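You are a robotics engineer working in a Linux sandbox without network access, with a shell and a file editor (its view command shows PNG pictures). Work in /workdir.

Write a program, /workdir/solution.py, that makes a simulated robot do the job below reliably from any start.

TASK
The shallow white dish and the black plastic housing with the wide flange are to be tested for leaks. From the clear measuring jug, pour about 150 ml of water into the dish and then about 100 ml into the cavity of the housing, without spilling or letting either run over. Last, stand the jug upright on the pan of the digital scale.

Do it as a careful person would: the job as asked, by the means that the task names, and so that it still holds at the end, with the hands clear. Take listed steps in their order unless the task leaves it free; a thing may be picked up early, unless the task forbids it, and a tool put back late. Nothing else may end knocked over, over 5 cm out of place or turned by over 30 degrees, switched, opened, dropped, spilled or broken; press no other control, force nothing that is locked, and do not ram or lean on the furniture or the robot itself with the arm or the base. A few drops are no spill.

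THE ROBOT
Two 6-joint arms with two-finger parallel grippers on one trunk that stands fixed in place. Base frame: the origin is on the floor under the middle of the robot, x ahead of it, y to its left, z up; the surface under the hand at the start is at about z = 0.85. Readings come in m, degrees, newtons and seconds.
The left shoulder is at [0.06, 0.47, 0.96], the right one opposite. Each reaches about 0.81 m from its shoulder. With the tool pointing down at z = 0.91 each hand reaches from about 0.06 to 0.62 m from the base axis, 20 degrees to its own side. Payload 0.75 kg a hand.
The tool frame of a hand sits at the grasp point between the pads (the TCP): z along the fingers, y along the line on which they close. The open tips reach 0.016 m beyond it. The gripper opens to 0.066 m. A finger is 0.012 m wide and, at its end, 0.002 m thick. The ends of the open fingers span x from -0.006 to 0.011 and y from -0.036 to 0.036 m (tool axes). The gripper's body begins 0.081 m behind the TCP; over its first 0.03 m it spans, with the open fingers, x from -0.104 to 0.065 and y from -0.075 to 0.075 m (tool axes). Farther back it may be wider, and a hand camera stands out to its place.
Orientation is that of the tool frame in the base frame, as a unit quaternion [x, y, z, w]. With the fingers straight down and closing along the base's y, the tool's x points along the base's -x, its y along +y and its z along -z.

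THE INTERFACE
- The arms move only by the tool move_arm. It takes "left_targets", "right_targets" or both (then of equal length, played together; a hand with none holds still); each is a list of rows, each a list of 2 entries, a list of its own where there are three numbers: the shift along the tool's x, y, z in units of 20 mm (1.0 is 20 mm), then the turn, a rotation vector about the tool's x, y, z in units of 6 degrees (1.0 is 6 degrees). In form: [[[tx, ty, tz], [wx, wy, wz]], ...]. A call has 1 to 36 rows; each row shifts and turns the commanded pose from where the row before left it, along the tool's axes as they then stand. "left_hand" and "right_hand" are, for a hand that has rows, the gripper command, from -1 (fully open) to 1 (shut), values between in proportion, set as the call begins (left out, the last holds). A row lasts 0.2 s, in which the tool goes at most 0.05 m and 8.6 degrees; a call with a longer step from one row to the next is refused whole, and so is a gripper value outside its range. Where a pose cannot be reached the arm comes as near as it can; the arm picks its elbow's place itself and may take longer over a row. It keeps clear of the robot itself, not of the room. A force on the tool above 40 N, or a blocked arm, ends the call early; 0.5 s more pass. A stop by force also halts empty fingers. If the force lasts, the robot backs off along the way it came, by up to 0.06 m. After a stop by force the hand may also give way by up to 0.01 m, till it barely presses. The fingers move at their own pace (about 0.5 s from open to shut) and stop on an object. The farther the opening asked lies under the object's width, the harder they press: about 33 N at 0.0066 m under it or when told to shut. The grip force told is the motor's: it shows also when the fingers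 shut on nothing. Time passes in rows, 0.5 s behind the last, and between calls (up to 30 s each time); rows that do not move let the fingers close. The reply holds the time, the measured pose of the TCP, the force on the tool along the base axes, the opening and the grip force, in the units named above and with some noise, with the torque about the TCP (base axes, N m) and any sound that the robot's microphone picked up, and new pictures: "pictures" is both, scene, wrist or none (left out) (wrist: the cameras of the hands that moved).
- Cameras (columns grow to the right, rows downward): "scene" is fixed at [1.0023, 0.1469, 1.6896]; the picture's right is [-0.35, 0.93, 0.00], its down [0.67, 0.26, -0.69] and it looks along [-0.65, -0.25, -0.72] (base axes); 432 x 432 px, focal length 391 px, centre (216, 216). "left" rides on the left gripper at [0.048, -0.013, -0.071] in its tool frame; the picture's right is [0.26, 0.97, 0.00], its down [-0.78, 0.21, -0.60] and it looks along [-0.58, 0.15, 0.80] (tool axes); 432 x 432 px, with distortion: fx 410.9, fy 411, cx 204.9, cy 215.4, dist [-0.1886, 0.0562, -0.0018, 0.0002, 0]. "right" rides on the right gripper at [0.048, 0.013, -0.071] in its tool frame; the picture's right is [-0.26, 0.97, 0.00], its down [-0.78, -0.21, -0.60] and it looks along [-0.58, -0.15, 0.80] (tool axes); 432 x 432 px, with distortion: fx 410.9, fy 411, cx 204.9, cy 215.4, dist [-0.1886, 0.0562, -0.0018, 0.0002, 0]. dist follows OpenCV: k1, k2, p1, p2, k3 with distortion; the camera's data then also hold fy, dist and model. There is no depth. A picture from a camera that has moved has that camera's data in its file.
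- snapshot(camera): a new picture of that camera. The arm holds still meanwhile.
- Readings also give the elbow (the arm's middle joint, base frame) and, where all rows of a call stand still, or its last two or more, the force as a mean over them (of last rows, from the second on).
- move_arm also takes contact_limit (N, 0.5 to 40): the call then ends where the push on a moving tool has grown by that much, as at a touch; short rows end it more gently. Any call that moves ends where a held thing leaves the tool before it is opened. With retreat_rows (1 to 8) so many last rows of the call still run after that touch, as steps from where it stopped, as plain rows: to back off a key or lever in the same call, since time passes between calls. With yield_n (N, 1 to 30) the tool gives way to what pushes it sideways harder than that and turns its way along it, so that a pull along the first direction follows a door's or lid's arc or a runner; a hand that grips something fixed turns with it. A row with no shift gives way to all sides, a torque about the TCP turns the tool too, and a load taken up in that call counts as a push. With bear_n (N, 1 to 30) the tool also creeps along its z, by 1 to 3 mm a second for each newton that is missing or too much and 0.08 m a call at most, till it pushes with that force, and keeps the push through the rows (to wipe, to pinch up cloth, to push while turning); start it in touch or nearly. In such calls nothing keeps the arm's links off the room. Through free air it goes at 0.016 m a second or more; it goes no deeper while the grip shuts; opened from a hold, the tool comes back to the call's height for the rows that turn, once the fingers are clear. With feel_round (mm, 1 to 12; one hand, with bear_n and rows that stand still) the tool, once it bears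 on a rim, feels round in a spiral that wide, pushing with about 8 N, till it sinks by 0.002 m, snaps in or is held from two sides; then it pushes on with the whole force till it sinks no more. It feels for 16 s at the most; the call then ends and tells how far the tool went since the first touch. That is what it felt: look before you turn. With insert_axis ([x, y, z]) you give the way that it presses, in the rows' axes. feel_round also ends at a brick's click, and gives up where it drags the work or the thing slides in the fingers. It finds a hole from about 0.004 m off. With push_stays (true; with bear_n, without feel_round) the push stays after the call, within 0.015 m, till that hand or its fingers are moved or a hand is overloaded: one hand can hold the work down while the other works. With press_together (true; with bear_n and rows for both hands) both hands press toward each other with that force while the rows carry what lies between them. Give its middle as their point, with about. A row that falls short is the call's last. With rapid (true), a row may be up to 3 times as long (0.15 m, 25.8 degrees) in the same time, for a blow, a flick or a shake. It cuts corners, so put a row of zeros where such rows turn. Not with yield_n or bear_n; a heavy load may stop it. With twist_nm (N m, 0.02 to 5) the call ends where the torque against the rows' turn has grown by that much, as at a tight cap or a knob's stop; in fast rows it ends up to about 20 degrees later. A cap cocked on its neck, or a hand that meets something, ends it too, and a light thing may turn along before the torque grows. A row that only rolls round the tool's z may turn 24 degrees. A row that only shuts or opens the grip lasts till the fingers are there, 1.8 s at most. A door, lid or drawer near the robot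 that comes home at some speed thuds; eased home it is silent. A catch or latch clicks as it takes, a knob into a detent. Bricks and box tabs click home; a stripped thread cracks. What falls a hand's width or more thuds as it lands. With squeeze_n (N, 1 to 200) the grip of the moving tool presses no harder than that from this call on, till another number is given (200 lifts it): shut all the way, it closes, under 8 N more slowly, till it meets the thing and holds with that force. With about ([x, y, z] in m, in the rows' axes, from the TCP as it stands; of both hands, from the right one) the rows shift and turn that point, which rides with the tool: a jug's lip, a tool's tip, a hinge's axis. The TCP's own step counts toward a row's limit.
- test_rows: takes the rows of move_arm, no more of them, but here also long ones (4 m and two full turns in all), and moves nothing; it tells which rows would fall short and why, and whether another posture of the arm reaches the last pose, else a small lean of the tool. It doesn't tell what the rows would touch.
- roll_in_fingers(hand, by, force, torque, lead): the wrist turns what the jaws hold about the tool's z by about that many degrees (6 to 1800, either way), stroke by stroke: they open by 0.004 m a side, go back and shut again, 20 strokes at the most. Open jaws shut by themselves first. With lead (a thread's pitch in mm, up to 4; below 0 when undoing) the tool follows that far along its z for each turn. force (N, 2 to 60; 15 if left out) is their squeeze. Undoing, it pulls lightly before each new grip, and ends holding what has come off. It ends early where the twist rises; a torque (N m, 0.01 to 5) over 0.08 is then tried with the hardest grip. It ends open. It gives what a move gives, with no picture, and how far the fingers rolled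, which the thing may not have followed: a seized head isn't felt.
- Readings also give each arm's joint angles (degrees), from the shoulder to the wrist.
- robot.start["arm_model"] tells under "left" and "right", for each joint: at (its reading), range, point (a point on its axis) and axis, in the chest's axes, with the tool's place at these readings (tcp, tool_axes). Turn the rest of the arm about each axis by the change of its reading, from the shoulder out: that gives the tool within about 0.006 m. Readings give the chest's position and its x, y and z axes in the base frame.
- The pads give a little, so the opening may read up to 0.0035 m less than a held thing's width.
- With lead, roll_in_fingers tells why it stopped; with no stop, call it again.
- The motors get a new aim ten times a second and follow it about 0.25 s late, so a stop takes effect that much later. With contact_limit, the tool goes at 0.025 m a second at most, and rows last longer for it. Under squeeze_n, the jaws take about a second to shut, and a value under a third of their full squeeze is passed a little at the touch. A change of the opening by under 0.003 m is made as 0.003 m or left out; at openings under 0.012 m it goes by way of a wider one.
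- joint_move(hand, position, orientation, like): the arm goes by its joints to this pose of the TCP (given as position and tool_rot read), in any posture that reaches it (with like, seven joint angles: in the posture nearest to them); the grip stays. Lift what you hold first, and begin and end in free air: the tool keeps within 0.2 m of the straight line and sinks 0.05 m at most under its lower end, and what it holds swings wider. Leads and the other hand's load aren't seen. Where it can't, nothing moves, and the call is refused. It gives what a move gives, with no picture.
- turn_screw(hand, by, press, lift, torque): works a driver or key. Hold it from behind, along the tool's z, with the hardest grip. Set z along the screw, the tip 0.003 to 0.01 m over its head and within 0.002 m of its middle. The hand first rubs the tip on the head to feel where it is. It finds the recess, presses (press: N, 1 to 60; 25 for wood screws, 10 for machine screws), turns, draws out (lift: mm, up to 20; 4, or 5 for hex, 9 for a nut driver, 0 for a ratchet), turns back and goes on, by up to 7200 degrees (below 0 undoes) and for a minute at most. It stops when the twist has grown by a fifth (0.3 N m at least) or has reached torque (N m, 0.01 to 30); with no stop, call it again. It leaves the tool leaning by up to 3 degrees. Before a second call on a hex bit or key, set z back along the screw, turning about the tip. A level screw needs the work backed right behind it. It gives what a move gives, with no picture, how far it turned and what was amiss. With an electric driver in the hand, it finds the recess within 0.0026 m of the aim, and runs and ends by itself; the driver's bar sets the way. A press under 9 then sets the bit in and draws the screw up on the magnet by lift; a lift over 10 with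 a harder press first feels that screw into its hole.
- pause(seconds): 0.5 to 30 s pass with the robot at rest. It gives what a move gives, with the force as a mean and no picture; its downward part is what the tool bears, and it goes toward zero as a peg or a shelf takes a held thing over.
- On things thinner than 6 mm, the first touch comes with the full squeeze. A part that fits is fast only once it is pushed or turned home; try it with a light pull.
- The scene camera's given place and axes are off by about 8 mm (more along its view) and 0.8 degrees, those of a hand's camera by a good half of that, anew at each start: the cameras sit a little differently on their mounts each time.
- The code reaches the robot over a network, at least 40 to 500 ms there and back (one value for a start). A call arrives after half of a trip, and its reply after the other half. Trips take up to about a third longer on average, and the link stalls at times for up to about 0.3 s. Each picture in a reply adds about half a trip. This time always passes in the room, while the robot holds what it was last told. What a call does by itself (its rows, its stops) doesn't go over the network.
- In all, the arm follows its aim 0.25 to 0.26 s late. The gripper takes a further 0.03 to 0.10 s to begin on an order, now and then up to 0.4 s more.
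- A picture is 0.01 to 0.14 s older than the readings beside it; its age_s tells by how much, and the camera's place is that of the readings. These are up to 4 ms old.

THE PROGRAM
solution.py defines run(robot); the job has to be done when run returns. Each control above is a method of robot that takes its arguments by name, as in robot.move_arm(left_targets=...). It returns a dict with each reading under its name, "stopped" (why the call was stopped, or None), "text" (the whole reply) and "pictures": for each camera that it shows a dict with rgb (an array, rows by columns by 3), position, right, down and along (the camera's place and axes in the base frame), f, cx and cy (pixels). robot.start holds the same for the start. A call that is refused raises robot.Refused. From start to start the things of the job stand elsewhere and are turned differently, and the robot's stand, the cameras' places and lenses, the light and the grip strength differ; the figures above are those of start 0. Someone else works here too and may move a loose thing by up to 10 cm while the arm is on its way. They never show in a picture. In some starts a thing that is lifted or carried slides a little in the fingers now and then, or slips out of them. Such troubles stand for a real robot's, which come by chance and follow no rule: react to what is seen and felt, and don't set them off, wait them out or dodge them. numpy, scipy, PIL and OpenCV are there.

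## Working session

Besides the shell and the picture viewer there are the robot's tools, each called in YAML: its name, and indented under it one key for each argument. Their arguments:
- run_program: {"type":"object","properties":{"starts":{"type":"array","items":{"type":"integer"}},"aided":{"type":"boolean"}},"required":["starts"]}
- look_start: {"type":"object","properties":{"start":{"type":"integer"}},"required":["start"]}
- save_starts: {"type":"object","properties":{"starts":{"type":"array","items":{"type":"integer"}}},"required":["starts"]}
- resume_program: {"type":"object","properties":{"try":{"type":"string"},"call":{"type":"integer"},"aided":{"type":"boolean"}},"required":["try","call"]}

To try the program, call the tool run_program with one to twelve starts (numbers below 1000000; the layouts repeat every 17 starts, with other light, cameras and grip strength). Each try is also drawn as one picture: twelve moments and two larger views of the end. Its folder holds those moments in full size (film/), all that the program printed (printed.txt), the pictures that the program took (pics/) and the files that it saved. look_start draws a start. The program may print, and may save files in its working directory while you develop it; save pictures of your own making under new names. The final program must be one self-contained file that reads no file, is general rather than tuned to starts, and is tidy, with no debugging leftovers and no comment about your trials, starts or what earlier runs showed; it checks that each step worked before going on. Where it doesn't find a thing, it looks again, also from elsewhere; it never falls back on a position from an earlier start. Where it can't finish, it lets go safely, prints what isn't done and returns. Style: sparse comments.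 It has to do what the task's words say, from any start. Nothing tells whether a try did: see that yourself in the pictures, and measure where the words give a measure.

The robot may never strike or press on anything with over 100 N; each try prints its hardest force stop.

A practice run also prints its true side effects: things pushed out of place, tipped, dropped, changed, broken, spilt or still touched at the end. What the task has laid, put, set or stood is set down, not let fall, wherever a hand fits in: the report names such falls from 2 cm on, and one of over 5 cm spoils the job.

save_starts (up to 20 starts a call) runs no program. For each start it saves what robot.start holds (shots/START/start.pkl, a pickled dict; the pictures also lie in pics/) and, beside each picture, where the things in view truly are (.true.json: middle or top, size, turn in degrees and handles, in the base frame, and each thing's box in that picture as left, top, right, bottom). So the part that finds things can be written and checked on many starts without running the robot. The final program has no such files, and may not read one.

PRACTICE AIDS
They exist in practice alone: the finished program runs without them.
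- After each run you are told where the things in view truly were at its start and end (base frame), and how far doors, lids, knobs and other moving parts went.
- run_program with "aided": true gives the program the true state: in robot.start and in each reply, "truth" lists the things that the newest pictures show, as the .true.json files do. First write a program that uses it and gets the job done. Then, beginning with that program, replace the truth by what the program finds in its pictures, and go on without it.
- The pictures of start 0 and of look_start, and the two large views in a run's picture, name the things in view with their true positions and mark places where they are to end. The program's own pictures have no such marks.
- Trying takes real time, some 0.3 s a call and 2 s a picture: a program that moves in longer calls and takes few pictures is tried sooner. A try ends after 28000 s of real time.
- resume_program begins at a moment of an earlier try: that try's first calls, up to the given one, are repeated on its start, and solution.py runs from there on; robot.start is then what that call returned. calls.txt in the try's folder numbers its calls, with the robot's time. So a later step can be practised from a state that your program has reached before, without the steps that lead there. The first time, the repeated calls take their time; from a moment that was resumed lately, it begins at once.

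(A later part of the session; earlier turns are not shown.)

```bash
cd /workdir; cat src/e_job.py | head -420
```

```text
# ---------------------------------------------------------------- the job

BENCH = frame(origin=[0.485, -0.06, TABLE])
STAND = np.array([0.115, 0, PLATE])
UP = np.array([0, 0, 1.0])
OTHER = {"left": "right", "right": "left"}
# Ways to hold the jug: the hand, degrees round the rim from the handle, and the fingers' lean.
HOLDS = [(side, way * around, lean) for side in OTHER for way in (-1, 1)
         for around, lean in ((35, 0), (35, 12), (35, 24), (57, 35))]
COMFORTABLE = 0.45
CLOSE_ENOUGH = 8
# The jug may truly be tipped this many degrees farther than the arm reads.
TILT_DOUBT = 5.0
HOVER = 5.0
LIP_ERRORS = grid(*[around(0.06, 0.002)] * 3)


@dataclass
class Post:
    """A place from which the free hand reads the level, and what its camera's pose is off by there."""
    tool: np.ndarray
    correction: np.ndarray = None


def rest_pose(side):
    return frame(DOWN, [0.27, 0.9 * SHOULDER[side][1], 1.15])


def step_back(course):
    return 0.015 * UP - 0.045 * toward(course)


def grip_of(hold):
    return rim_grip(*hold[1:])


class Job:
    def __init__(self, robot):
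        self.robot = robot
        self.arms = {side: Arm(robot, side) for side in OTHER}
        self.lenses = {side: View(robot.start["pictures"][side], side) for side in OTHER}
        self.places = {}
        self.drift = np.zeros(3)
        self.hold = self.grip = self.first_grip = self.volume = self.aiming = None
        self.gauged = False
        self.posts = {}
        self.first_picture = View(robot.start["pictures"]["scene"], "scene")

    @property
    def holder(self):
        return self.arms[self.hold[0]]

    @property
    def observer(self):
        return self.arms[OTHER[self.hold[0]]]

    @property
    def free_sides(self):
        return [side for side in OTHER if not self.hold or side != self.hold[0]]

    # ------------------------------------------------------------ moving

    def balls(self, side):
        arm = self.arms[side]
        return np.c_[arm_hull(side, np.nan_to_num(joints(side, arm.aim))), LINK_RADII]

    def room(self, side, bare=False):
        """What that arm must avoid; bare leaves out the jug and the other arm."""
        drums = [(*pose[:2, 3], kind.radius, pose[2, 3] + kind.top)
                 for kind, pose in self.places.items() if not (bare and kind is JUG)]
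        if len(self.places) + bool(self.hold) < 4 and not bare:
            drums.append((*BENCH[:2, 3], 0.65, TABLE + JUG.top))
        balls = [] if bare else list(self.balls(OTHER[side]))
        if self.hold and self.hold[0] != side and not bare:
            balls += [(*apply(self.holder.aim @ inv(self.grip), z * UP), 0.075) for z in (0.04, 0.11)]
        return Room(side, drums, balls)

    def travel(self, arm, goal):
        if np.all(np.less(distance(arm.aim, goal), (0.001, 0.3))):
            return
        room, start = self.room(arm.side), joints(arm.side, arm.aim)
        corners = route(start, [joints(arm.side, goal)], np.array([15, 20, 20, 20, 20, 20.0]),
                        lambda q: room.safety(q, wider=DISPLACED))
        if corners is None:
            raise Setback(f"no free way for the {arm.side} arm")
        arm.follow(paced(lambda share: links(arm.side, bezier(corners, share))[2], 0.045, 8),
                   **{arm.side + "_hand": -1})

    def rest(self, arm):
        self.travel(arm, rest_pose(arm.side))

    def carry(self, goal):
        arm, grip = self.holder, self.grip
        start, end = state_of(arm.aim @ inv(grip)), state_of(goal)
        end[3] = start[3] + wrap(end[3] - start[3])
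        other_way = end - [0, 0, 0, 360 * np.sign(end[3] - start[3]), 0, 0]
        steepest = max(start[5], end[5], 25)

        def safety(states):
            jugs = jug_at(states)
            return np.minimum(room.safety_along(jugs @ grip, jugs, DISPLACED),
                              (steepest + 2 - np.abs(states[..., 5])) / 2)

        for make_way in (False, True):
            if make_way:
                self.rest(self.observer)
            room = self.room(arm.side)
            corners = route(start, [end, other_way], np.array([0.08, 0.08, 0.05, 30, 1e-3, 10]), safety)
            if corners is not None and (make_way or safety(bezier(corners, np.linspace(0, 1, 25))).min() > 0.1):
                break
        if corners is None:
            raise Setback("no free way for the jug")
        arm.follow(paced(lambda share: jug_at(bezier(corners, share)) @ grip, 0.028, 7))
        self.check_grip()

    def check_grip(self):
        if not 0.0012 < self.holder.width < 0.009:
            raise Setback("the jug is not between the fingers")

    # ------------------------------------------------------------ looking

    def view(self, camera):
        return View(self.robot.snapshot(camera=camera)["pictures"][camera], camera)

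    def vantages(self, side, points, elevations, aways, wish=None, apart=0.3, count=3):
        """Tool poses, best first and unlike each other, from which that hand's camera sees the points."""
        middle = (points.min(0) + points.max(0)) / 2
        cells = grid(range(0, 360, 15), elevations, aways, range(0, 360, 20))
        ways = (rot_z(cells[:, 0]) @ rot_y(-cells[:, 1]))[..., 0]
        tools = aimed(side, middle + cells[:, 2:3] * ways, middle, cells[:, 3])
        q = joints(side, tools)
        safety = self.room(side).safety(q)
        if not np.any(safety > 0.3):
            return []
        cells, ways, tools, q, safety = (a[safety > 0.3] for a in (cells, ways, tools, q, safety))
        scores = (4 * in_sight(self.lenses[side], tools, points, self.balls(OTHER[side])) + 0.5 * safety
                  - np.abs(cells[:, 1] - elevations[0]) / 60 - 3 * np.abs(cells[:, 2] - aways[0])
                  - np.abs(q - joints(side, self.arms[side].aim)).max(1) / 500)
        if wish:
            scores += wish(ways)
        return list(tools[peaks(scores, ways, count, apart)])

    def look(self, side, tool):
        self.travel(self.arms[side], tool)
        return self.view(side)

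    def seen_from_above(self, kind, guess, half):
        """Fits of a thing in the scene picture that are worth a closer look, as poses with their quality."""
        fits = search(self.view("scene"), kind, shifted(guess, self.drift), (*half, 0))
        return [(shifted(levelled(fit), -self.drift), fit.quality) for fit in fits if fit.quality > 0.6 * kind.sure]

    def seen_by_hand(self, kind, spot):
        """A thing near a spot as the nearest free hand's camera sees it, or None."""
        side = min(self.free_sides, key=lambda side: norm(spot - SHOULDER[side]))
        if not self.hold:
            self.make_way(OTHER[side], spot)
        guess, points = frame(origin=spot), spot + np.vstack([circle(0.06, 0, 8), circle(kind.radius, kind.top, 12)])
        for tool in self.vantages(side, points, (60, 50, 70), (0.35, 0.41))[:2]:
            fit = search(self.look(side, tool), kind, guess, (0.15, 0.15, 0.03), lean=5 * (kind is JUG))[0]
            if fit.quality > kind.sure:
                place = levelled(fit)
                place[2, 3] = spot[2]
                return place
        return None

    def survey(self):
        for kind in (JUG, SCALE, DISH, HOUSING):
            fit = search(self.first_picture, kind, BENCH, (0.215, 0.56, 0))[0]
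            if fit.quality > kind.sure:
                self.places[kind] = levelled(fit)
        for kind in (JUG, SCALE, DISH, HOUSING):
            if kind not in self.places:
                self.find(kind)

    def find(self, kind):
        """Look where the thing was, then where the scene picture hints, then all over the bench."""
        last = [self.places[kind][:3, 3]] if kind in self.places else []

        def spots():
            yield from last
            yield from (pose[:3, 3] for pose, _ in self.seen_from_above(kind, BENCH, (0.215, 0.56)))
            yield from (np.array([x, y, TABLE]) for x in (0.38, 0.56) for y in (-0.42, -0.21, 0, 0.21, 0.4))

        if kind is not JUG:
            for pose, quality in self.seen_from_above(kind, BENCH, (0.215, 0.56))[:1]:
                if quality > kind.sure:
                    self.places[kind] = pose
                    return
        for spot in spots():
            place = self.seen_by_hand(kind, spot)
            if place is not None:
                self.places[kind] = place
                return
        raise Failure(f"the {kind.name} was not found")

    def make_way(self, side, spot):
        if min(norm(ball[:2] - spot[:2]) for ball in self.balls(side)) < 0.35:
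            self.rest(self.arms[side])

    # ------------------------------------------------------------ taking and leaving the jug

    def ease_standing(self, hold, jugs):
        """How well that hold takes or leaves a jug that stands at these poses."""
        room, grip = self.room(hold[0], bare=True), grip_of(hold)
        return np.minimum(room.safety(joints(hold[0], jugs @ grip)),
                          room.safety(joints(hold[0], shifted(jugs, 0.065 * UP) @ grip), shifted(jugs, 0.065 * UP)))

    def best_standing(self, spot, holds):
        """The turn of the jug on a spot that suits all these holds, and how well it does."""
        jugs = frame(rot_z(np.arange(0, 360, 10.0)), spot)
        ease = np.min([self.ease_standing(hold, jugs) for hold in holds], 0)
        turning = 0 if not self.hold else np.abs(wrap(np.arange(0, 360, 10) - state_of(self.jug())[3]))
        index = np.argmax(ease - turning / 1000)
        return ease[index], jugs[index]

    def jug(self):
        return self.holder.pose @ inv(self.grip)

    def has_slid(self):
        if self.first_grip is None:
            return False
        now, first = self.grip[2], self.first_grip[2]
        return now[3] - first[3] > 0.009 or angle_between(now[:3], first[:3]) > 9

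    def take_up(self, merit):
        """Get the jug firmly into the hand and grip that suit best what comes next."""
        if self.hold and not self.has_slid() and merit(self.hold) > COMFORTABLE:
            return
        worth = {hold: min(merit(hold), 0.75) - 0.008 * hold[2] + 0.05 * (hold == self.hold) for hold in HOLDS}
        best = max(worth, key=worth.get)
        if merit(best) < 0:
            raise Failure("the place is out of reach")
        tried = []
        for _ in range(8):
            if self.hold:
                if not self.has_slid() and (merit(self.hold) > COMFORTABLE or worth[self.hold] > worth[best] - 0.15):
                    return
                self.set_down(self.best_standing(STAND, [self.hold, best])[1])
            ease = {hold: self.ease_standing(hold, self.places[JUG]) for hold in HOLDS}
            usable = [hold for hold in HOLDS if ease[hold] > 0.25]
            if not usable:
                raise Failure("the jug is out of reach")
            tried.append(max(usable, key=lambda hold: max(worth[hold], -0.3) + 0.3 * ease[hold] - 0.002 * hold[2]
                             - 0.3 * max(tried.count(hold) - 1, 0)))
            self.pick(tried[-1])
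        raise Setback("no suitable grip on the jug")

    def sight_jug(self, hold):
        """Look at the standing jug from close by, with the hand turned much as it will grip."""
        (side, round_rim, lean), known = hold, self.places[JUG]
        cells = grid(around(0.14, 0.02), around(0.14, 0.02), (0.09, 0.11, 0.14), (0, 1, 2))
        grips = np.array([rim_grip(round_rim, share * lean) for share in (1, 0.6, 0.2)])
        shifts = cells[:, :3]
        tools = shifted(known @ grips[cells[:, 3].astype(int)], shifts)
        scores = (in_sight(self.lenses[side], tools, apply(known, RIM_LINE[::3])) - norm(shifts, axis=1)
                  + 3 * np.minimum(self.room(side).safety(joints(side, tools)) - 0.4, 0) - 0.003 * lean * cells[:, 3])
        for tool in tools[peaks(scores, shifts, 2, 0.06)]:
            rim = search(self.look(side, tool), JUG, known, (0.07, 0.07, 0.025), lean=5)[0]
            if rim.quality > JUG.sure:
                whole = fit_water(rim, 0)
                self.places[JUG] = levelled(whole if whole.support.min() > 0.4 else rim)
                return True
        return False

    def pick(self, hold):
        """Take the jug by its rim. Comes back empty-handed if the jug stands elsewhere than thought."""
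        arm, grip = self.arms[hold[0]], grip_of(hold)
        self.make_way(OTHER[arm.side], self.places[JUG][:3, 3])
        for glance in range(2):
            thought = self.places[JUG]
            if not self.sight_jug(hold):
                return self.find(JUG)
            standing = self.places[JUG]
            shift, angle = distance(standing, thought)
            if shift > 0.05 or angle > 25:
                return
            before = self.scene_drift(standing)
            above = shifted(standing @ grip, 0.075 * UP)
            self.travel(arm, above)
            arm.settle(above, 0.004, 2.0, 1)
            after = self.scene_drift(standing)
            if before is None or after is None:
                unmoved = (glance and shift < 0.01) or self.rim_is_below(arm, standing)
            else:
                unmoved = norm(after - before) < 0.007
            if unmoved:
                break
        else:
            return
        for drift in (before, after):
            if drift is not None:
                self.places = {kind: shifted(pose, self.drift - drift) for kind, pose in self.places.items()}
                self.drift = drift
        arm.line(arm.aim @ inv(arm.pose) @ standing @ grip, 0.015)
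        arm.settle(standing @ grip, 0.004, 2.0, 1)
        arm.grip(0.0)
        self.hold, self.grip, self.first_grip, self.gauged = hold, grip, None, False
        del self.places[JUG]
        self.check_grip()
        arm.line(shifted(arm.aim, 0.065 * UP), 0.012)
        self.check_grip()

    def rim_is_below(self, arm, standing):
        fit = search(self.view(arm.side), JUG, standing, (0.01, 0.01, 0.01), 1, range(1))[0]
        return fit.support[0] > 0.55 and norm(apply(fit.pose, RIM) - apply(standing, RIM)) < 0.02

    def scene_drift(self, standing):
        """How far the scene camera sees the standing jug off the place that the arm knows, or None."""
        surface = self.surface_under(standing)
        guess = shifted(standing, (surface - standing[2, 3]) * UP)
        fit = search(self.view("scene"), JUG, guess, (0.04, 0.04, 0), 2, range(-16, 17, 8))[0]
        if fit.quality < 0.55:
            return None
        eye, rim = fit.view.pose[:3, 3], apply(fit.pose, RIM)
        return eye + (rim - eye) * (eye[2] - surface - RIM[2]) / (eye - rim)[2] - apply(guess, RIM)

    def lower(self, standing):
        """Let the held jug down in short steps till the hand no longer follows."""
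        arm, stalls = self.holder, 0
        arm.settle(shifted(standing, 0.032 * UP) @ self.grip, 0.004, 1.5, 1)
        arm.line(shifted(arm.aim, -0.009 * UP), 0.006)
        for _ in range(9):
            before = arm.pose[2, 3]
            arm.line(shifted(arm.aim, -0.007 * UP), 0.004)
            stalls = stalls + 1 if before - arm.pose[2, 3] < 0.0035 else 0
            if stalls > (self.jug()[2, 3] > standing[2, 3] + 0.014):
                return
        raise Setback("the jug did not come to rest")

    def surface_under(self, jug):
        if np.all(np.abs(apply(inv(self.places[SCALE]), jug[:3, 3])[:2]) < [0.085, 0.11]):
            return TABLE + SCALE.top
        return PLATE if jug[0, 3] < 0.21 else TABLE

    def release(self):
        arm, left = self.holder, self.jug()
        arm.grip(0.066)
        self.hold = None
        self.places[JUG] = frame(rot_z(heading(left[:3, 0])), [*left[:2, 3], self.surface_under(left)])
        arm.line(shifted(arm.pose, 0.09 * UP))

    def set_down(self, standing):
        self.make_way(self.observer.side, standing[:3, 3])
        self.carry(shifted(standing, 0.045 * UP))
        self.lower(standing)
        self.release()

    # ------------------------------------------------------------ measuring and pouring

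    def measure(self):
        """Hold the jug upright before the other hand's camera. Read the level and how the jug sits in the fingers."""
        arm, side = self.holder, self.observer.side
        inward = heading(STAND - SHOULDER[arm.side])
        shown = frame(rot_z(inward + 180 - self.hold[1]), STAND + 0.045 * UP)
        if self.posts.get(self.hold):
            self.travel(self.observer, self.posts[self.hold][0].tool)
        self.carry(shown)
        arm.settle(shown @ self.grip, 0.004, 1.5, 1)
        if not self.posts.get(self.hold):
            points = apply(shown, np.vstack([circle(0.05, 0, 8), circle(0.07, RIM[2], 12)]))
            tools = self.vantages(side, points, (40, 35, 45), (0.29, 0.33), lambda ways: 3 * ways @ toward(inward))
            self.posts[self.hold] = [Post(tool) for tool in tools]
        readings = []
        for post in self.posts[self.hold]:
            guess = self.jug() if post.correction is None else inv(post.correction) @ self.jug()
            rim = search(self.look(side, post.tool), JUG, guess, (0.04, 0.04, 0.035), 4, range(-16, 17, 8), 10)[0]
            fit = fit_water(rim, 16)
            if fit.support.mean() > 0.66 and fit.support.min() > 0.4:
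                readings.append((post, fit))
        if not readings:
            del self.posts[self.hold]
            raise Setback("the water level could not be read")
        self.volume, self.gauged = np.median([volume_at(fit.shape[0]) for _, fit in readings]), True
        self.follow_slide(readings)

    def follow_slide(self, readings):
        """The first readings take the jug's lean from the water; later ones tell how it has moved since."""
        tool = self.holder.pose
        seen = [post.correction @ fit.pose for post, fit in readings if post.correction is not None]
        if seen:
            jug = mean_pose(seen)
        else:
            jug = mean_pose([plumb(fit) for _, fit in readings])
            pinched = rot_z(heading(self.jug()[:3, 0]) - heading(jug[:3, 0])) @ self.grip[:3, 3]
            jug = shifted(jug, tool[:3, 3] - apply(jug, pinched))
        for post, fit in readings:
            if post.correction is None:
                post.correction = jug @ inv(fit.pose)
        self.grip = inv(jug) @ tool
        if self.first_grip is None:
            self.first_grip = self.grip

    def pour_plan(self, vessel, hold, volume):
        """The best course (the way that the spout points) for that hold, and its merit."""
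        side, grip, place = hold[0], grip_of(hold), self.places[vessel.kind]
        tilts = np.linspace(tilt_for(volume) - TILT_DOUBT - HOVER, tilt_for(volume - vessel.amount) + 4, 7)
        courses = np.arange(0, 360, 10.0)
        jugs = np.array([self.pour_poses(vessel, side, course, tilts) for course in courses])
        if vessel.kind is HOUSING:
            backed = shifted(jugs[:, 0], step_back(courses) + vessel.headroom * UP)
            jugs = np.concatenate([backed[:, None], jugs], 1)
        q = joints(side, jugs @ grip)
        safety = self.room(side, bare=True).safety_along(jugs @ grip, shifted(jugs, 0.02 * UP))
        merit = safety.min(1) - np.maximum(np.nan_to_num(np.ptp(q, axis=1).max(1)) - 40, 0) / 200
        if vessel.kind is HOUSING:
            inward = heading(SHOULDER[OTHER[side]] - place[:3, 3])
            watchers = place[:3, 3] + 0.29 * toward(inward + np.array([-25, 0, 25])) + 0.33 * UP
            hulls = arm_hull(side, np.nan_to_num(q))
            for eyes in (watchers, [self.first_picture.pose[:3, 3]]):
                merit -= 0.5 * (1 - np.max([lip_shows(eye, jugs, hulls).mean(1) for eye in eyes], 0))
        index = np.argmax(merit + 0.3 * safety.mean(1))
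        return merit[index], courses[index]

    def pour_poses(self, vessel, side, course, tilts):
        place = self.places[vessel.kind]
        return vessel.poses(place, course, tilts, unit((SHOULDER[side] - place[:3, 3]) * [1, 1, 0]))

    def check_places(self, target):
```

```bash
cd /workdir; sed -n 420,650p src/e_job.py
```

```text
    def check_places(self, target):
        """Look whether the target, or the housing that could be in the way, has been moved."""
        view = self.view("scene")
        for kind in dict.fromkeys((target, HOUSING)):
            known = self.places[kind][:3, 3]
            fit = max((search(view, kind, frame(origin=known + self.drift), (half, half, 0))[0] for half in (0, 0.13)),
                      key=lambda fit: fit.quality)
            place, allowed = shifted(levelled(fit), -self.drift), 0.012 if kind is target else 0.03
            if fit.quality < (0.45 if norm(place[:3, 3] - known) < allowed else kind.sure):
                if kind is not target:
                    continue
                place, allowed = self.seen_by_hand(kind, known), 0.03
                if place is None:
                    raise Setback(f"the {kind.name} was lost from sight")
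            if norm(place[:3, 3] - known) > allowed:
                self.places[kind] = place
                raise Setback(f"the {kind.name} has been moved")

    def housing_skew(self, views):
        """What takes the places that the arm knows to those that a camera sees, going by the housing; or None."""
        known, fixed = self.places[HOUSING], views[0].camera == "scene"
        guess, half = (shifted(known, self.drift), (0.01, 0.01, 0)) if fixed else (known, (0.06, 0.06, 0.04))
        fit = max((search(view, HOUSING, guess, half, 2, lean=5 * (not fixed))[0] for view in views),
                  key=lambda fit: fit.quality)
        known, seen = known @ FLANGE, fit.pose @ FLANGE
        lean = np.zeros(3) if fixed else np.cross(known[:3, 2], seen[:3, 2])
        if fit.quality < (0.5 if fixed else 0.7) or norm(lean) > 0.17:
            return None
        return frame(turn(lean), seen[:3, 3]) @ frame(origin=-known[:3, 3])

    def sight_lip(self, course, expected):
        """For each camera that can tell, its line of sight and how well each of LIP_ERRORS suits its pictures."""
        arm, pictures, jugs, sightings = self.holder, [], [], []
        for way in (1, -1):
            arm.line(shifted(arm.aim, way * step_back(course)), 0.012)
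            pictures.append([self.view(camera) for camera in ("scene", self.observer.side)])
            jugs.append(shifted(self.jug(), expected))
        lip, hand = apply(jugs[1], LIP), arm_hull(arm.side, np.nan_to_num(joints(arm.side, arm.pose))) + expected
        for views in zip(*pictures):
            skew = self.housing_skew(views)
            if skew is not None:
                chart = lip_chart(views, skew @ jugs, np.c_[apply(skew, hand), LINK_RADII + 0.008])
                places = views[1].locate(apply(skew, lip + LIP_ERRORS))
                sightings.append((unit(apply(skew, lip) - views[1].pose[:3, 3]),
                                  map_coordinates(chart, places.T[::-1], order=1)))
        return sightings

    def lip_error(self, course, expected):
        """How far the lip truly lies off its read place, where two lines of sight meet."""
        jug, hull = shifted(self.jug(), expected), self.balls(self.holder.side)[:, :3] + expected
        points = np.vstack([apply(jug, NEAR_LIP), apply(self.places[HOUSING] @ FLANGE, circle(0.07, 0, 12))])
        scene = unit(self.first_picture.pose[:3, 3] - points.mean(0))

        def wish(ways):
            return 2 * lip_shows(points.mean(0) + 0.36 * ways, jug, hull) - 3 * np.maximum(ways @ scene - 0.4, 0)

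        sightings = []
        for tool in self.vantages(self.observer.side, points, (42, 50, 34, 58), (0.36, 0.33, 0.42), wish, 0.45):
            self.travel(self.observer, tool)
            sightings += self.sight_lip(course, expected)
            meetings = []
            for (ray, scores), (other_ray, other_scores) in combinations(sightings, 2):
                index = np.argmax(scores + other_scores)
                both = scores[index], other_scores[index]
                if ray @ other_ray < 0.85 and min(both) > 0.45 and scores.max() + other_scores.max() < sum(both) + 0.15:
                    meetings.append((sum(both), index))
            if meetings:
                return expected + LIP_ERRORS[max(meetings)[1]]
        raise Setback("the lip could not be made out over the housing")

    def aim_lip(self, course, above):
        """Bring the lip to where it would be with the tool above the housing, till a fresh look confirms it."""
        arm = self.holder
        for _ in range(4):
            arm.settle(shifted(above, -self.aiming), 0.003, 1.5, 1)
            expected, self.aiming = self.aiming, self.lip_error(course, self.aiming)
            if norm(self.aiming - expected) < 0.01:
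                return
        raise Setback("the lip could not be brought over the housing")

    def pour(self, vessel, course, onset, tilt):
        """Bring the lip over the vessel, tip the jug from short of the onset to that tilt and tip it back."""
        arm, hover = self.holder, onset - HOVER

        def tools(tilts):
            return shifted(self.pour_poses(vessel, arm.side, course, tilts), -self.aiming) @ self.grip

        above = shifted(tools(hover), vessel.headroom * UP)
        self.carry(above @ inv(self.grip))
        self.check_places(vessel.kind)
        if vessel.kind is HOUSING:
            self.aim_lip(course, shifted(above, self.aiming))
        arm.line(arm.aim @ inv(arm.pose) @ tools(hover), 0.012, 3.0)
        arm.settle(tools(hover), 0.002, 1.0, 2)
        self.check_grip()
        lead, asked, self.gauged = arm.aim @ inv(arm.pose), tilt - 0.3, False
        tilts = np.r_[np.arange(hover, onset - 1, 1.0), np.arange(onset - 1, asked, vessel.pace), asked]
        try:
            for _ in range(4):
                arm.follow(lead @ tools(tilts))
                short = tilt - tilt_of(self.jug())
                if short < 0.2:
                    break
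                tilts = np.linspace(asked, asked + short, int(short / vessel.pace) + 2)[1:]
                asked += short
            arm.follow([arm.aim] * 12)
            return arm.pose
        finally:
            reached = min(tilt_of(inv(lead) @ arm.aim @ inv(self.grip)), asked)
            arm.follow(lead @ tools(np.r_[np.arange(reached, hover, -2.0), [hover] * 2]))

    def fill(self, vessel):
        """Pour in steps that do not overshoot, learning from each level how far the jug trails its read tilt."""
        first = hold = None
        shaken = False
        for _ in range(14):
            try:
                if shaken:
                    self.recover()
                    self.find(vessel.kind)
                    hold, shaken = None, False
                if self.hold and not self.gauged:
                    self.measure()
                self.take_up(lambda way: self.pour_plan(vessel, way, first or self.volume or 350)[0])
                if not self.gauged:
                    self.measure()
                first = first or self.volume
                goal = first - vessel.amount
                if goal < 0:
                    raise Failure("there is too little water")
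                if self.volume > goal + CLOSE_ENOUGH:
                    if hold != self.hold:
                        hold, lag, course = self.hold, -TILT_DOUBT, self.pour_plan(vessel, self.hold, first)[1]
                        self.aiming = np.zeros(3)
                    before = self.grip
                    top = self.pour(vessel, course, tilt_for(self.volume) + lag, tilt_for(goal) + lag)
                    self.measure()
                    reached = min(tilt_of(top @ inv(self.grip)), tilt_of(top @ inv(before)) + 1)
                    lag = reached - tilt_for(self.volume)
                if self.volume <= goal + CLOSE_ENOUGH:
                    print(f"{vessel.kind.name}: {first - self.volume:.0f} ml")
                    return
            except Setback as setback:
                print(f"again: {setback}")
                shaken = True
        raise Failure("too many attempts")

    def recover(self):
        """Bring the jug back upright over the stand, or open a hand that has lost it."""
        if self.hold and not 0.0012 < self.holder.width < 0.009:
            self.release()
        if self.hold:
            self.gauged = False
            self.holder.line(shifted(self.holder.aim, 0.035 * UP), 0.01)
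            self.make_way(self.observer.side, STAND)
            self.carry(shifted(self.best_standing(STAND, [self.hold])[1], 0.045 * UP))

    def stand_on_scale(self):
        def standing(hold):
            return self.best_standing(apply(self.places[SCALE], PAN), [hold])

        for attempt in range(6):
            try:
                if attempt:
                    self.recover()
                    self.find(SCALE)
                if self.hold and not self.gauged:
                    self.measure()
                self.take_up(lambda hold: standing(hold)[0])
                arm, goal = self.holder, standing(self.hold)[1]
                self.make_way(self.observer.side, goal[:3, 3])
                self.carry(shifted(goal, 0.05 * UP))
                self.check_places(SCALE)
                self.lower(goal)
                self.release()
                self.rest(arm)
                self.check_places(SCALE)
                if self.on_pan():
                    return
                raise Setback("the jug does not stand on the pan")
            except Setback as setback:
                print(f"again: {setback}")
        raise Failure("too many attempts")

    def on_pan(self):
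        drift = self.scene_drift(self.places[JUG])
        if drift is None:
            self.find(JUG)
        else:
            self.places[JUG] = shifted(self.places[JUG], drift - self.drift)
        return np.abs(apply(inv(self.places[SCALE]), self.places[JUG][:3, 3]) - PAN)[:2].max() < 0.04

    def give_up(self):
        def set_aside():
            if self.hold:
                self.set_down(self.best_standing(STAND, [self.hold])[1])

        def let_go():
            if self.hold and self.jug()[2, 3] < self.surface_under(self.jug()) + 0.035:
                self.release()

        def withdraw():
            for arm in self.arms.values():
                if not self.hold:
                    self.rest(arm)

        for step in (self.recover, set_aside, let_go, withdraw):
            try:
                step()
            except (Failure, self.robot.Refused) as failure:
                print(f"while letting go: {failure}")


def run(robot):
    job = Job(robot)
    steps = [("finding the things", job.survey),
             ("pouring into the dish", lambda: job.fill(VESSELS[0])),
             ("pouring into the housing", lambda: job.fill(VESSELS[1])),
             ("standing the jug on the scale", job.stand_on_scale)]
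    for index, (_, step) in enumerate(steps):
        try:
            step()
        except (Failure, robot.Refused) as failure:
            job.give_up()
            print(f"Not done ({failure}): " + ", ".join(name for name, _ in steps[index:]))
            return
    print("Done.")
```

```bash
cd /workdir; cat src/b_vision.py src/b2_things.py
```

```text
# ---------------------------------------------------------------- pictures

# Contours: a bright line, or the edge of something bright, dark, or bright apart from thin glints.
RIDGE, BRIGHT, DARK, MATT = range(4)
DIRECTIONS = 16

# Where a hand's open fingers stand in its own picture.
FINGERS = {
    "right": [[(0, 215), (70, 165), (95, 215), (60, 432), (0, 432)],
              [(335, 105), (432, 120), (432, 370), (335, 165)]],
    "left": [[(0, 120), (85, 98), (85, 160), (0, 340)],
             [(345, 160), (432, 222), (432, 432), (360, 432), (320, 205)]],
}


class View:
    """A picture with its camera model. The pose is the one that the robot reads."""

    def __init__(self, picture, camera, shrink=1):
        self.picture, self.camera = picture, camera
        self.pose = frame(camera_axes(picture["right"], picture["down"], picture["along"]),
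                          picture["position"])
        self.focal = np.array([picture["f"], picture.get("fy", picture["f"])]) / shrink
        self.centre = np.array([picture["cx"], picture["cy"]]) / shrink - 0.5
        self.dist = np.asarray(picture.get("dist", np.zeros(5)), float)
        gray = np.asarray(picture["rgb"], np.float32).mean(2)
        gray = cv2.resize(gray, None, fx=1 / shrink, fy=1 / shrink,
                          interpolation=cv2.INTER_AREA if shrink >= 1 else cv2.INTER_LINEAR)
        self.gray = np.log(gray + 0.25 * np.median(gray) + 3)
        self.matt = cv2.morphologyEx(self.gray, cv2.MORPH_OPEN, disc(2))
        self.free = np.zeros(gray.shape, np.uint8)
        self.free[3:-3, 3:-3] = 1
        for outline in FINGERS.get(camera, []):
            cv2.fillPoly(self.free, [np.divide(outline, shrink).astype(np.int32)], 0)
        self._strips, self._maps = {}, {}

    def scaled(self, pixel, away):
        """The picture resampled so that a pixel is about that wide at that distance."""
        wanted = pixel * self.picture["f"] / away
        return View(self.picture, self.camera, min((0.5, 0.75, 1, 1.5, 2), key=lambda k: abs(np.log(k / wanted))))

    def locate(self, points):
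        return self.project(apply(inv(self.pose), points))

    def project(self, points):
        depth = np.maximum(points[..., 2], 1e-3)
        x, y = points[..., 0] / depth, points[..., 1] / depth
        r2 = np.minimum(x * x + y * y, 1.5)
        k1, k2, p1, p2, k3 = self.dist
        gain = 1 + r2 * (k1 + r2 * (k2 + r2 * k3))
        return np.stack([x * gain + 2 * p1 * x * y + p2 * (r2 + 2 * x * x),
                         y * gain + p1 * (r2 + 2 * y * y) + 2 * p2 * x * y], -1) * self.focal + self.centre

    def pixels(self, uv):
        """Rows, columns and whether the scene can be seen there."""
        height, width = self.free.shape
        col = np.clip(np.rint(uv[..., 0]), 0, width - 1).astype(int)
        row = np.clip(np.rint(uv[..., 1]), 0, height - 1).astype(int)
        return row, col, self.free[row, col] > 0

    def outline(self, points, tangents):
        """Picture points, tangents and outward normals of a loop given in camera axes."""
        uv = self.project(points)
        along = unit(self.project(points + 1e-4 * tangents) - uv)
        return uv, along, np.stack([-along[..., 1], along[..., 0]], -1)

    def strip(self, direction, offset):
        """Brightness averaged along a short line that lies offset pixels out in that direction."""
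        if direction >= DIRECTIONS // 2:
            direction, offset = direction - DIRECTIONS // 2, -offset
        if (direction, offset) not in self._strips:
            y, x = np.mgrid[-6:7, -6:7].astype(np.float32)
            c, s = toward(360 * direction / DIRECTIONS)[:2]
            kernel = np.exp(-0.5 * ((c * x + s * y - offset) / 0.9) ** 2 - 0.5 * ((c * y - s * x) / 2.8) ** 2)
            self._strips[direction, offset] = cv2.filter2D(self.gray, -1, kernel / kernel.sum())
        return self._strips[direction, offset]

    def evidence(self, kind, contrast, slack):
        """For each direction, how much each pixel looks like a contour of that kind."""
        if (kind, contrast, slack) not in self._maps:
            if kind == RIDGE:
                maps = [self.strip(d, 0) - np.maximum(self.strip(d, -3), self.strip(d, 3)) for d in range(DIRECTIONS)]
            else:
                maps = [polarised(self.strip(d, -1.5) - self.strip(d, 1.5), kind) for d in range(DIRECTIONS)]
            maps = np.maximum(maps, 0)
            maps = np.maximum(maps - np.roll(maps, DIRECTIONS // 4, 0), 0) * (maps >= 0.75 * maps.max(0))
            maps = maps / (maps + contrast)
            maps = np.array([cv2.dilate(m, disc(slack)) for m in maps])
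            self._maps[kind, contrast, slack] = maps - cv2.blur(maps.mean(0), (21, 21))
        return self._maps[kind, contrast, slack]


def disc(radius):
    return cv2.getStructuringElement(cv2.MORPH_ELLIPSE, (2 * radius + 1,) * 2)


def polarised(step, kind):
    return -step if kind == DARK else step


class Contour:
    """The shown part of a loop that runs anticlockwise round what is bright or dark."""

    def __init__(self, loop, kind, contrast, shown=slice(None)):
        self.points = loop[shown]
        self.tangents = unit(np.roll(loop, -1, 0) - np.roll(loop, 1, 0))[shown]
        self.kind, self.contrast = kind, contrast


def scan(view, contours, poses, slack=3):
    """Score the contours at many poses (base frame) at once."""
    if len(poses) > 8000:
        return np.concatenate([scan(view, contours, poses[i:i + 8000], slack) for i in range(0, len(poses), 8000)])
    poses = (inv(view.pose) @ poses).astype(np.float32)
    total, seen, whole = 0, 0, 0
    for contour in contours:
        uv, _, normal = view.outline(apply(poses, contour.points),
                                     contour.tangents @ np.swapaxes(poses[..., :3, :3], -1, -2))
        direction = np.rint(np.arctan2(normal[..., 1], normal[..., 0]) * DIRECTIONS / (2 * np.pi))
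        row, col, visible = view.pixels(uv)
        value = view.evidence(contour.kind, contour.contrast, slack)[direction.astype(int) % DIRECTIONS, row, col]
        total, seen, whole = total + (value * visible).sum(-1), seen + visible.sum(-1), whole + len(contour.points)
    return 2 * total / (seen + whole)


def match(view, contour, pose, reach):
    """The nearest fitting edge along each point's normal: place, normal, trust, visibility, offset."""
    uv, along, normal = view.outline(apply(pose, contour.points), contour.tangents @ pose[:3, :3].T)
    offsets = np.arange(-reach - 6, reach + 6.01, 0.5)
    grid = (uv[:, None, None] + offsets[None, :, None, None] * normal[:, None, None]
            + np.arange(-2.5, 2.6, 1.25)[None, None, :, None] * along[:, None, None])
    picture = view.matt if contour.kind == MATT else view.gray
    profile = map_coordinates(picture, [grid[..., 1], grid[..., 0]], order=1, mode="nearest").mean(2)
    if contour.kind == RIDGE:
        profile = gaussian_filter1d(profile, 1.8, axis=1)
        contrast = profile - np.maximum(np.roll(profile, 7, 1), np.roll(profile, -7, 1))
        sharp = 2 * profile - np.roll(profile, 4, 1) - np.roll(profile, -4, 1)
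    else:
        sharp = contrast = polarised(-5 * gaussian_filter1d(profile, 1.8, axis=1, order=1), contour.kind)
    peak = (sharp >= np.roll(sharp, 1, 1)) & (sharp > np.roll(sharp, -1, 1)) & (np.abs(offsets) <= reach)
    strength = np.maximum(contrast, 0) * peak
    strength = strength / (strength + contour.contrast)
    best = np.argmax(strength * np.exp(-0.4 * (offsets / reach) ** 2), 1).clip(1, len(offsets) - 2)
    index = np.arange(len(uv))
    before, at, after = (sharp[index, best + k] for k in (-1, 0, 1))
    offset = offsets[best] + np.clip(0.25 * (after - before) / np.maximum(2 * at - before - after, 1e-9), -0.25, 0.25)
    visible = view.pixels(uv)[2]
    trust = np.clip((strength[index, best] - 0.2) / 0.3, 0, 1) * visible
    return uv + offset[:, None] * normal, normal, trust, visible, offset


@dataclass
class Sighting:
    """A fitted thing. Its pose is in the base frame as the camera's own arm reads it."""
    view: View
    pose: np.ndarray
    shape: np.ndarray
    support: np.ndarray
    quality: float


def refine(view, model, pose, prior, tilt_sd, height_sd=0.05, yaw_sd=30.0, shape=(), shape_sd=(),
           reaches=(6, 4, 3, 2, 1.5), tolerance=1.1):
    """Fit the pose and the shape numbers of model(eye, *shape) to the picture's edges."""
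    to_camera = inv(view.pose)
    shape = first = np.array(shape, float)
    sd = np.r_[np.radians([tilt_sd, tilt_sd, yaw_sd]), 0.05, 0.05, height_sd, shape_sd]

    def moved(step):
        return frame(turn(step[:3]) @ pose[:3, :3], pose[:3, 3] + step[3:6]), shape + step[6:]

    for reach in reaches:
        eye = apply(inv(pose), view.pose[:3, 3])
        contours = model(eye, *shape)
        found = [match(view, contour, to_camera @ pose, reach) for contour in contours]
        targets, normals, weights = (np.concatenate([f[k] for f in found]) for k in range(3))

        def misfit(step):
            at, numbers = moved(step)
            points = np.vstack([c.points for c in (model(eye, *numbers) if step[6:].any() else contours)])
            return np.sum((view.project(apply(to_camera @ at, points)) - targets) * normals, 1)

        step = np.zeros(len(sd))
        error = misfit(step)
        slopes = np.array([(misfit(1e-5 * axis) - error) / 1e-5 for axis in np.eye(len(sd))]).T
        strain = np.r_[turn_of(pose[:3, :3] @ prior[:3, :3].T), pose[:3, 3] - prior[:3, 3], shape - first]
        for softness in (1.0, 0.6, 0.4, 0.3, 0.3):
            robust = weights / (1 + ((error + slopes @ step) / (softness * reach + 0.3)) ** 2) ** 2
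            information = slopes.T @ (robust[:, None] * slopes) + np.diag(sd ** -2.0)
            step = -np.linalg.solve(information, slopes.T @ (robust * error) + strain / sd ** 2)
        pose, shape = moved(step)
    support, seen, sizes = [], [], []
    for contour in model(apply(inv(pose), view.pose[:3, 3]), *shape):
        _, _, trust, visible, offset = match(view, contour, to_camera @ pose, tolerance + 1.5)
        support.append(trust @ (np.abs(offset) < tolerance) / max(visible.sum(), 1))
        seen.append(visible.sum())
        sizes.append(len(visible))
    quality = np.average(support, weights=sizes) * np.sqrt(sum(seen) / sum(sizes))
    return Sighting(view, pose, shape, np.array(support), quality)


def grid(*axes):
    return np.stack(np.meshgrid(*axes, indexing="ij"), -1).reshape(-1, len(axes))


def around(half, step):
    count = int(np.ceil(half / step - 1e-9))
    return step * np.arange(-count, count + 1)


def peaks(scores, places, count, apart):
    """Indices of the best scores that lie apart from each other."""
    scores, chosen = scores.copy(), []
    while len(chosen) < count and np.isfinite(scores.max()):
        chosen.append(np.argmax(scores))
        scores[norm(places - places[chosen[-1]], axis=1) < apart] = -np.inf
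    return chosen


# ---------------------------------------------------------------- things

RIM, LIP = np.array([0, 0, 0.144]), np.array([-0.071, 0, 0.144])
FLOOR, FLOOR_RADIUS, TAPER = 0.003, 0.0487, 0.068
PAN = np.array([0, 0.018, 0.018])
FLANGE = frame(rot_y(14.3), [0, 0, 0.076])
RING = circle(1.0, 0.0, 72)
SPOUT = 0.0116 * np.exp(-(np.arccos(-RING[:, 0]) / 0.3) ** 2)
RIM_LINE = RING * (0.059 + SPOUT)[:, None] + RIM
NEAR_LIP = RIM_LINE[26:47:2]


def ring(radius, z):
    return RING * radius + [0, 0, z]


SHELL = [ring(0.0497, 0), ring(0.0563, 0.1), RIM_LINE]


def rectangle(x, y, z, corner, count):
    """A loop of evenly spaced points with half sides x and y."""
    arcs = circle(corner, z, 32)
    arcs[:, :2] += np.sign(circle(1, 0, 32) @ rot_z(-1))[:, :2] * [x - corner, y - corner]
    arcs = np.vstack([arcs, arcs[:1]])
    length = np.r_[0, np.cumsum(norm(np.diff(arcs, axis=0), axis=1))]
    at = (np.arange(count) + 0.5) / count * length[-1]
    return np.stack([np.interp(at, length, column) for column in arcs.T], 1)


def facing(eye):
    return RING[:, :2] @ unit(eye[:2])


def rim_contours(eye):
    return [Contour(RIM_LINE, RIDGE, 0.025)]


def water_contours(eye, level, slope_x=0.0, slope_y=0.0):
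    z = level + (FLOOR_RADIUS + TAPER * (level - FLOOR)) * (RING[:, :2] @ [slope_x, slope_y])
    edge = RING * (FLOOR_RADIUS + TAPER * (z - FLOOR))[:, None] + np.outer(z, [0, 0, 1])
    return [Contour(edge, MATT, 0.025, facing(eye) < -0.3), Contour(edge, DARK, 0.025, facing(eye) > 0.5)]


def floor_contours(eye):
    return [Contour(ring(FLOOR_RADIUS, FLOOR), BRIGHT, 0.025, facing(eye) > 0.4)]


def jug_contours(eye, *water):
    return rim_contours(eye) + floor_contours(eye) + water_contours(eye, *water)


def dish_contours(eye):
    wall_shows = RING[:, :2] @ eye[:2] - 0.094 > 0.27 * (eye[2] - 0.022)
    return [Contour(np.where(wall_shows[:, None], ring(0.088, 0), ring(0.094, 0.022)), BRIGHT, 0.3)]


def housing_contours(eye, every=1):
    return [Contour(apply(FLANGE, ring(0.04, -0.005)[::every]), DARK, 0.12),
            Contour(apply(FLANGE, ring(0.0677, 0)[::every]), BRIGHT, 0.06)]


def scale_contours(eye):
    return [Contour(rectangle(0.085, 0.11, 0.018, 0.015, 72), BRIGHT, 0.15),
            Contour(circle(0.009, 0.018, 16) + [0.055, -0.086, 0], DARK, 0.15)]


@dataclass(eq=False)
class Kind:
    """How a thing is looked for: a rough outline with its yaws, then its contours with theirs."""
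    name: str
    outline: list
    rough_yaws: range
    contours: object
    yaws: range
    radius: float
    top: float
    pixel: float
    tolerance: float
    sure: float


JUG = Kind("jug", [Contour(circle(0.06, RIM[2], 24), RIDGE, 0.025)], range(1),
           rim_contours, range(0, 360, 8), 0.105, 0.146, 0.0007, 1.2, 0.62)
DISH = Kind("dish", [Contour(circle(0.093, 0.018, 24), BRIGHT, 0.3)], range(1),
            dish_contours, range(1), 0.095, 0.022, 0.0026, 2.0, 0.55)
HOUSING = Kind("housing", housing_contours(None, 4), range(0, 360, 45),
               housing_contours, range(0, 360, 15), 0.085, 0.1, 0.002, 1.5, 0.6)
SCALE = Kind("scale", [Contour(rectangle(0.085, 0.11, 0.018, 0.015, 24), BRIGHT, 0.15)], range(0, 180, 10),
             scale_contours, range(0, 360, 5), 0.135, 0.02, 0.0026, 1.3, 0.65)


def volume_at(level):
    """Millilitres in the jug with the water that high on its axis."""
    radius = FLOOR_RADIUS + TAPER * (level - FLOOR)
    return 0.95e6 * np.pi * (radius ** 3 - FLOOR_RADIUS ** 3) / (3 * TAPER)


def varied(pose, top, cells):
    """Poses shifted by the first three columns, then yawed and leant about their top by the rest."""
    pivot = frame(origin=[0, 0, top])
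    turns = frame(rot_x(cells[:, 4]) @ rot_y(cells[:, 5]) @ rot_z(cells[:, 3]))
    return shifted(pose @ pivot @ turns @ inv(pivot), cells[:, :3])


def search(view, kind, guess, half, count=3, yaws=None, lean=0):
    """Fits of a thing within half (x, y, z) and lean degrees of a guessed pose, best first."""
    eye, free = view.pose[:3, 3], view.camera != "scene"
    away = norm(apply(guess, [0, 0, kind.top]) - eye)
    view = view.scaled(kind.pixel, away)
    step = 4.5 * away / view.focal[0]
    deep = 18 * step * away
    cells = grid(around(half[0], step), around(half[1], step), around(free * half[2], deep),
                 kind.rough_yaws, around(lean, 5), around(lean, 5))
    roughs = varied(guess, kind.top, cells)
    near = grid(around(step, step / 2), around(step, step / 2), around(free * deep / 2, deep / 2),
                yaws or kind.yaws, *[around(min(lean, 3), 3)] * 2)
    found = []
    for rough in roughs[peaks(scan(view, kind.outline, roughs), cells * [1, 1, 0.6, 0, 0.002, 0.002], count, 0.02)]:
        ray = unit(apply(rough, [0, 0, kind.top]) - eye)
        poses = shifted(varied(rough, kind.top, near * [1, 1, 0, 1, 1, 1]), near[:, 2:3] * ray)
        scores = scan(view, kind.contours(apply(inv(rough), eye)), poses, 2)
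        fits = [refine(view, kind.contours, pose, pose, *((3.0, 0.03) if free else (0.5, 0.01)),
                       tolerance=kind.tolerance) for pose in poses[peaks(scores, toward(near[:, 3]), 4, 0.15)]]
        found.append(max(fits, key=lambda fit: fit.quality))
    return sorted(found, key=lambda fit: -fit.quality)


def fit_water(rim, steepest):
    """From a fitted rim, the whole jug with its level and the slope of the water in it."""
    view, eye = rim.view, apply(inv(rim.pose), rim.view.pose[:3, 3])
    leans = grid([0], [0], [0], [0], around(3, 0.5), around(3, 0.5))
    poses = varied(rim.pose, RIM[2], leans)
    floors = scan(view, floor_contours(eye), poses, 1) - 0.005 * np.sum(leans ** 2, 1)
    levels = np.arange(FLOOR + 0.002, 0.085, 0.0012)
    slopes = grid([0], [0], [0], [0], around(steepest, 2), around(steepest, 2))
    cells = grid(levels, np.tan(np.radians(around(steepest, 2))), np.tan(np.radians(around(steepest, 2))))
    fits = []
    for pose in poses[peaks(floors, leans, 2, 1.2)]:
        water = np.concatenate([scan(view, water_contours(eye, z), varied(pose, z, slopes), 1) for z in levels])
        for level, across, along in cells[peaks(water, cells * [1, 0.04, 0.04], 2, 0.003)]:
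            sd = 0.002 + 0.01 * steepest
            fits.append(refine(view, jug_contours, pose, rim.pose, 3.0, shape=(level, -along, across),
                               shape_sd=(0.01, sd, sd), reaches=(3, 3, 2, 2, 1.5, 1.5)))
    return max(fits, key=lambda fit: fit.support.sum())


def silhouette(view, jug):
    mask = np.zeros(view.gray.shape, np.uint8)
    for rings in zip(SHELL, SHELL[1:]):
        corners = view.locate(apply(jug, np.vstack(rings)))
        cv2.fillConvexPoly(mask, cv2.convexHull(np.rint(16 * corners).astype(np.int32)), 1, shift=4)
    return mask


def brightened(before, after, point):
    """1 where glass has come into the picture, 0 where not, a half where that would not show."""
    shift = np.subtract(*(view.locate(point) for view in (after, before)))
    old = cv2.warpAffine(before.gray, np.c_[np.eye(2), shift], before.gray.shape[::-1], borderMode=cv2.BORDER_REPLICATE)
    change = cv2.GaussianBlur(after.gray - old, (0, 0), 0.8)
    glass = np.clip((change - np.median(change) - 0.04) / 0.08, 0, 1)
    blind = (old > np.median(old) + 0.6) | (after.free == 0)
    return np.where(blind, np.maximum(glass, 0.5), glass).astype(np.float32)


def lip_chart(views, jugs, hand):
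    """How well each pixel suits the lip, from two pictures between which the jug has come forward."""
    view, lip = views[1], apply(jugs[1], LIP)
    centre, per_metre = view.locate(lip), view.focal[0] / norm(lip - view.pose[:3, 3])
    glass = brightened(*views, lip)
    rows, cols = np.indices(glass.shape)
    weight = np.exp(-0.5 * (np.hypot(cols - centre[0], rows - centre[1]) / (0.045 * per_metre)) ** 2)
    for *middle, radius in hand:
        u, v = view.locate(middle)
        weight[np.hypot(cols - u, rows - v) < radius * view.focal[0] / norm(middle - view.pose[:3, 3])] = 0
    half, band, charts = int(0.1 * per_metre), disc(int(0.014 * per_metre)), []
    for angles in grid(*[around(5, 5)] * 3):
        turned = frame(turn(np.radians(angles)), LIP) @ frame(origin=-LIP)
        old, new = (silhouette(view, jug @ turned) for jug in jugs)
        inside = new > old
        outside = cv2.dilate(inside.astype(np.uint8), band) > (old | new)
        kernel = sum(sign * weight * part / (np.sum(weight * part) + (0.008 * per_metre) ** 2)
                     for sign, part in ((1, inside), (-1, outside)))
        kernel = cv2.getRectSubPix(kernel.astype(np.float32), (2 * half + 1,) * 2, tuple(centre))
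        charts.append(cv2.filter2D(glass, -1, kernel) - 0.0003 * angles @ angles)
    return np.max(charts, 0)
```

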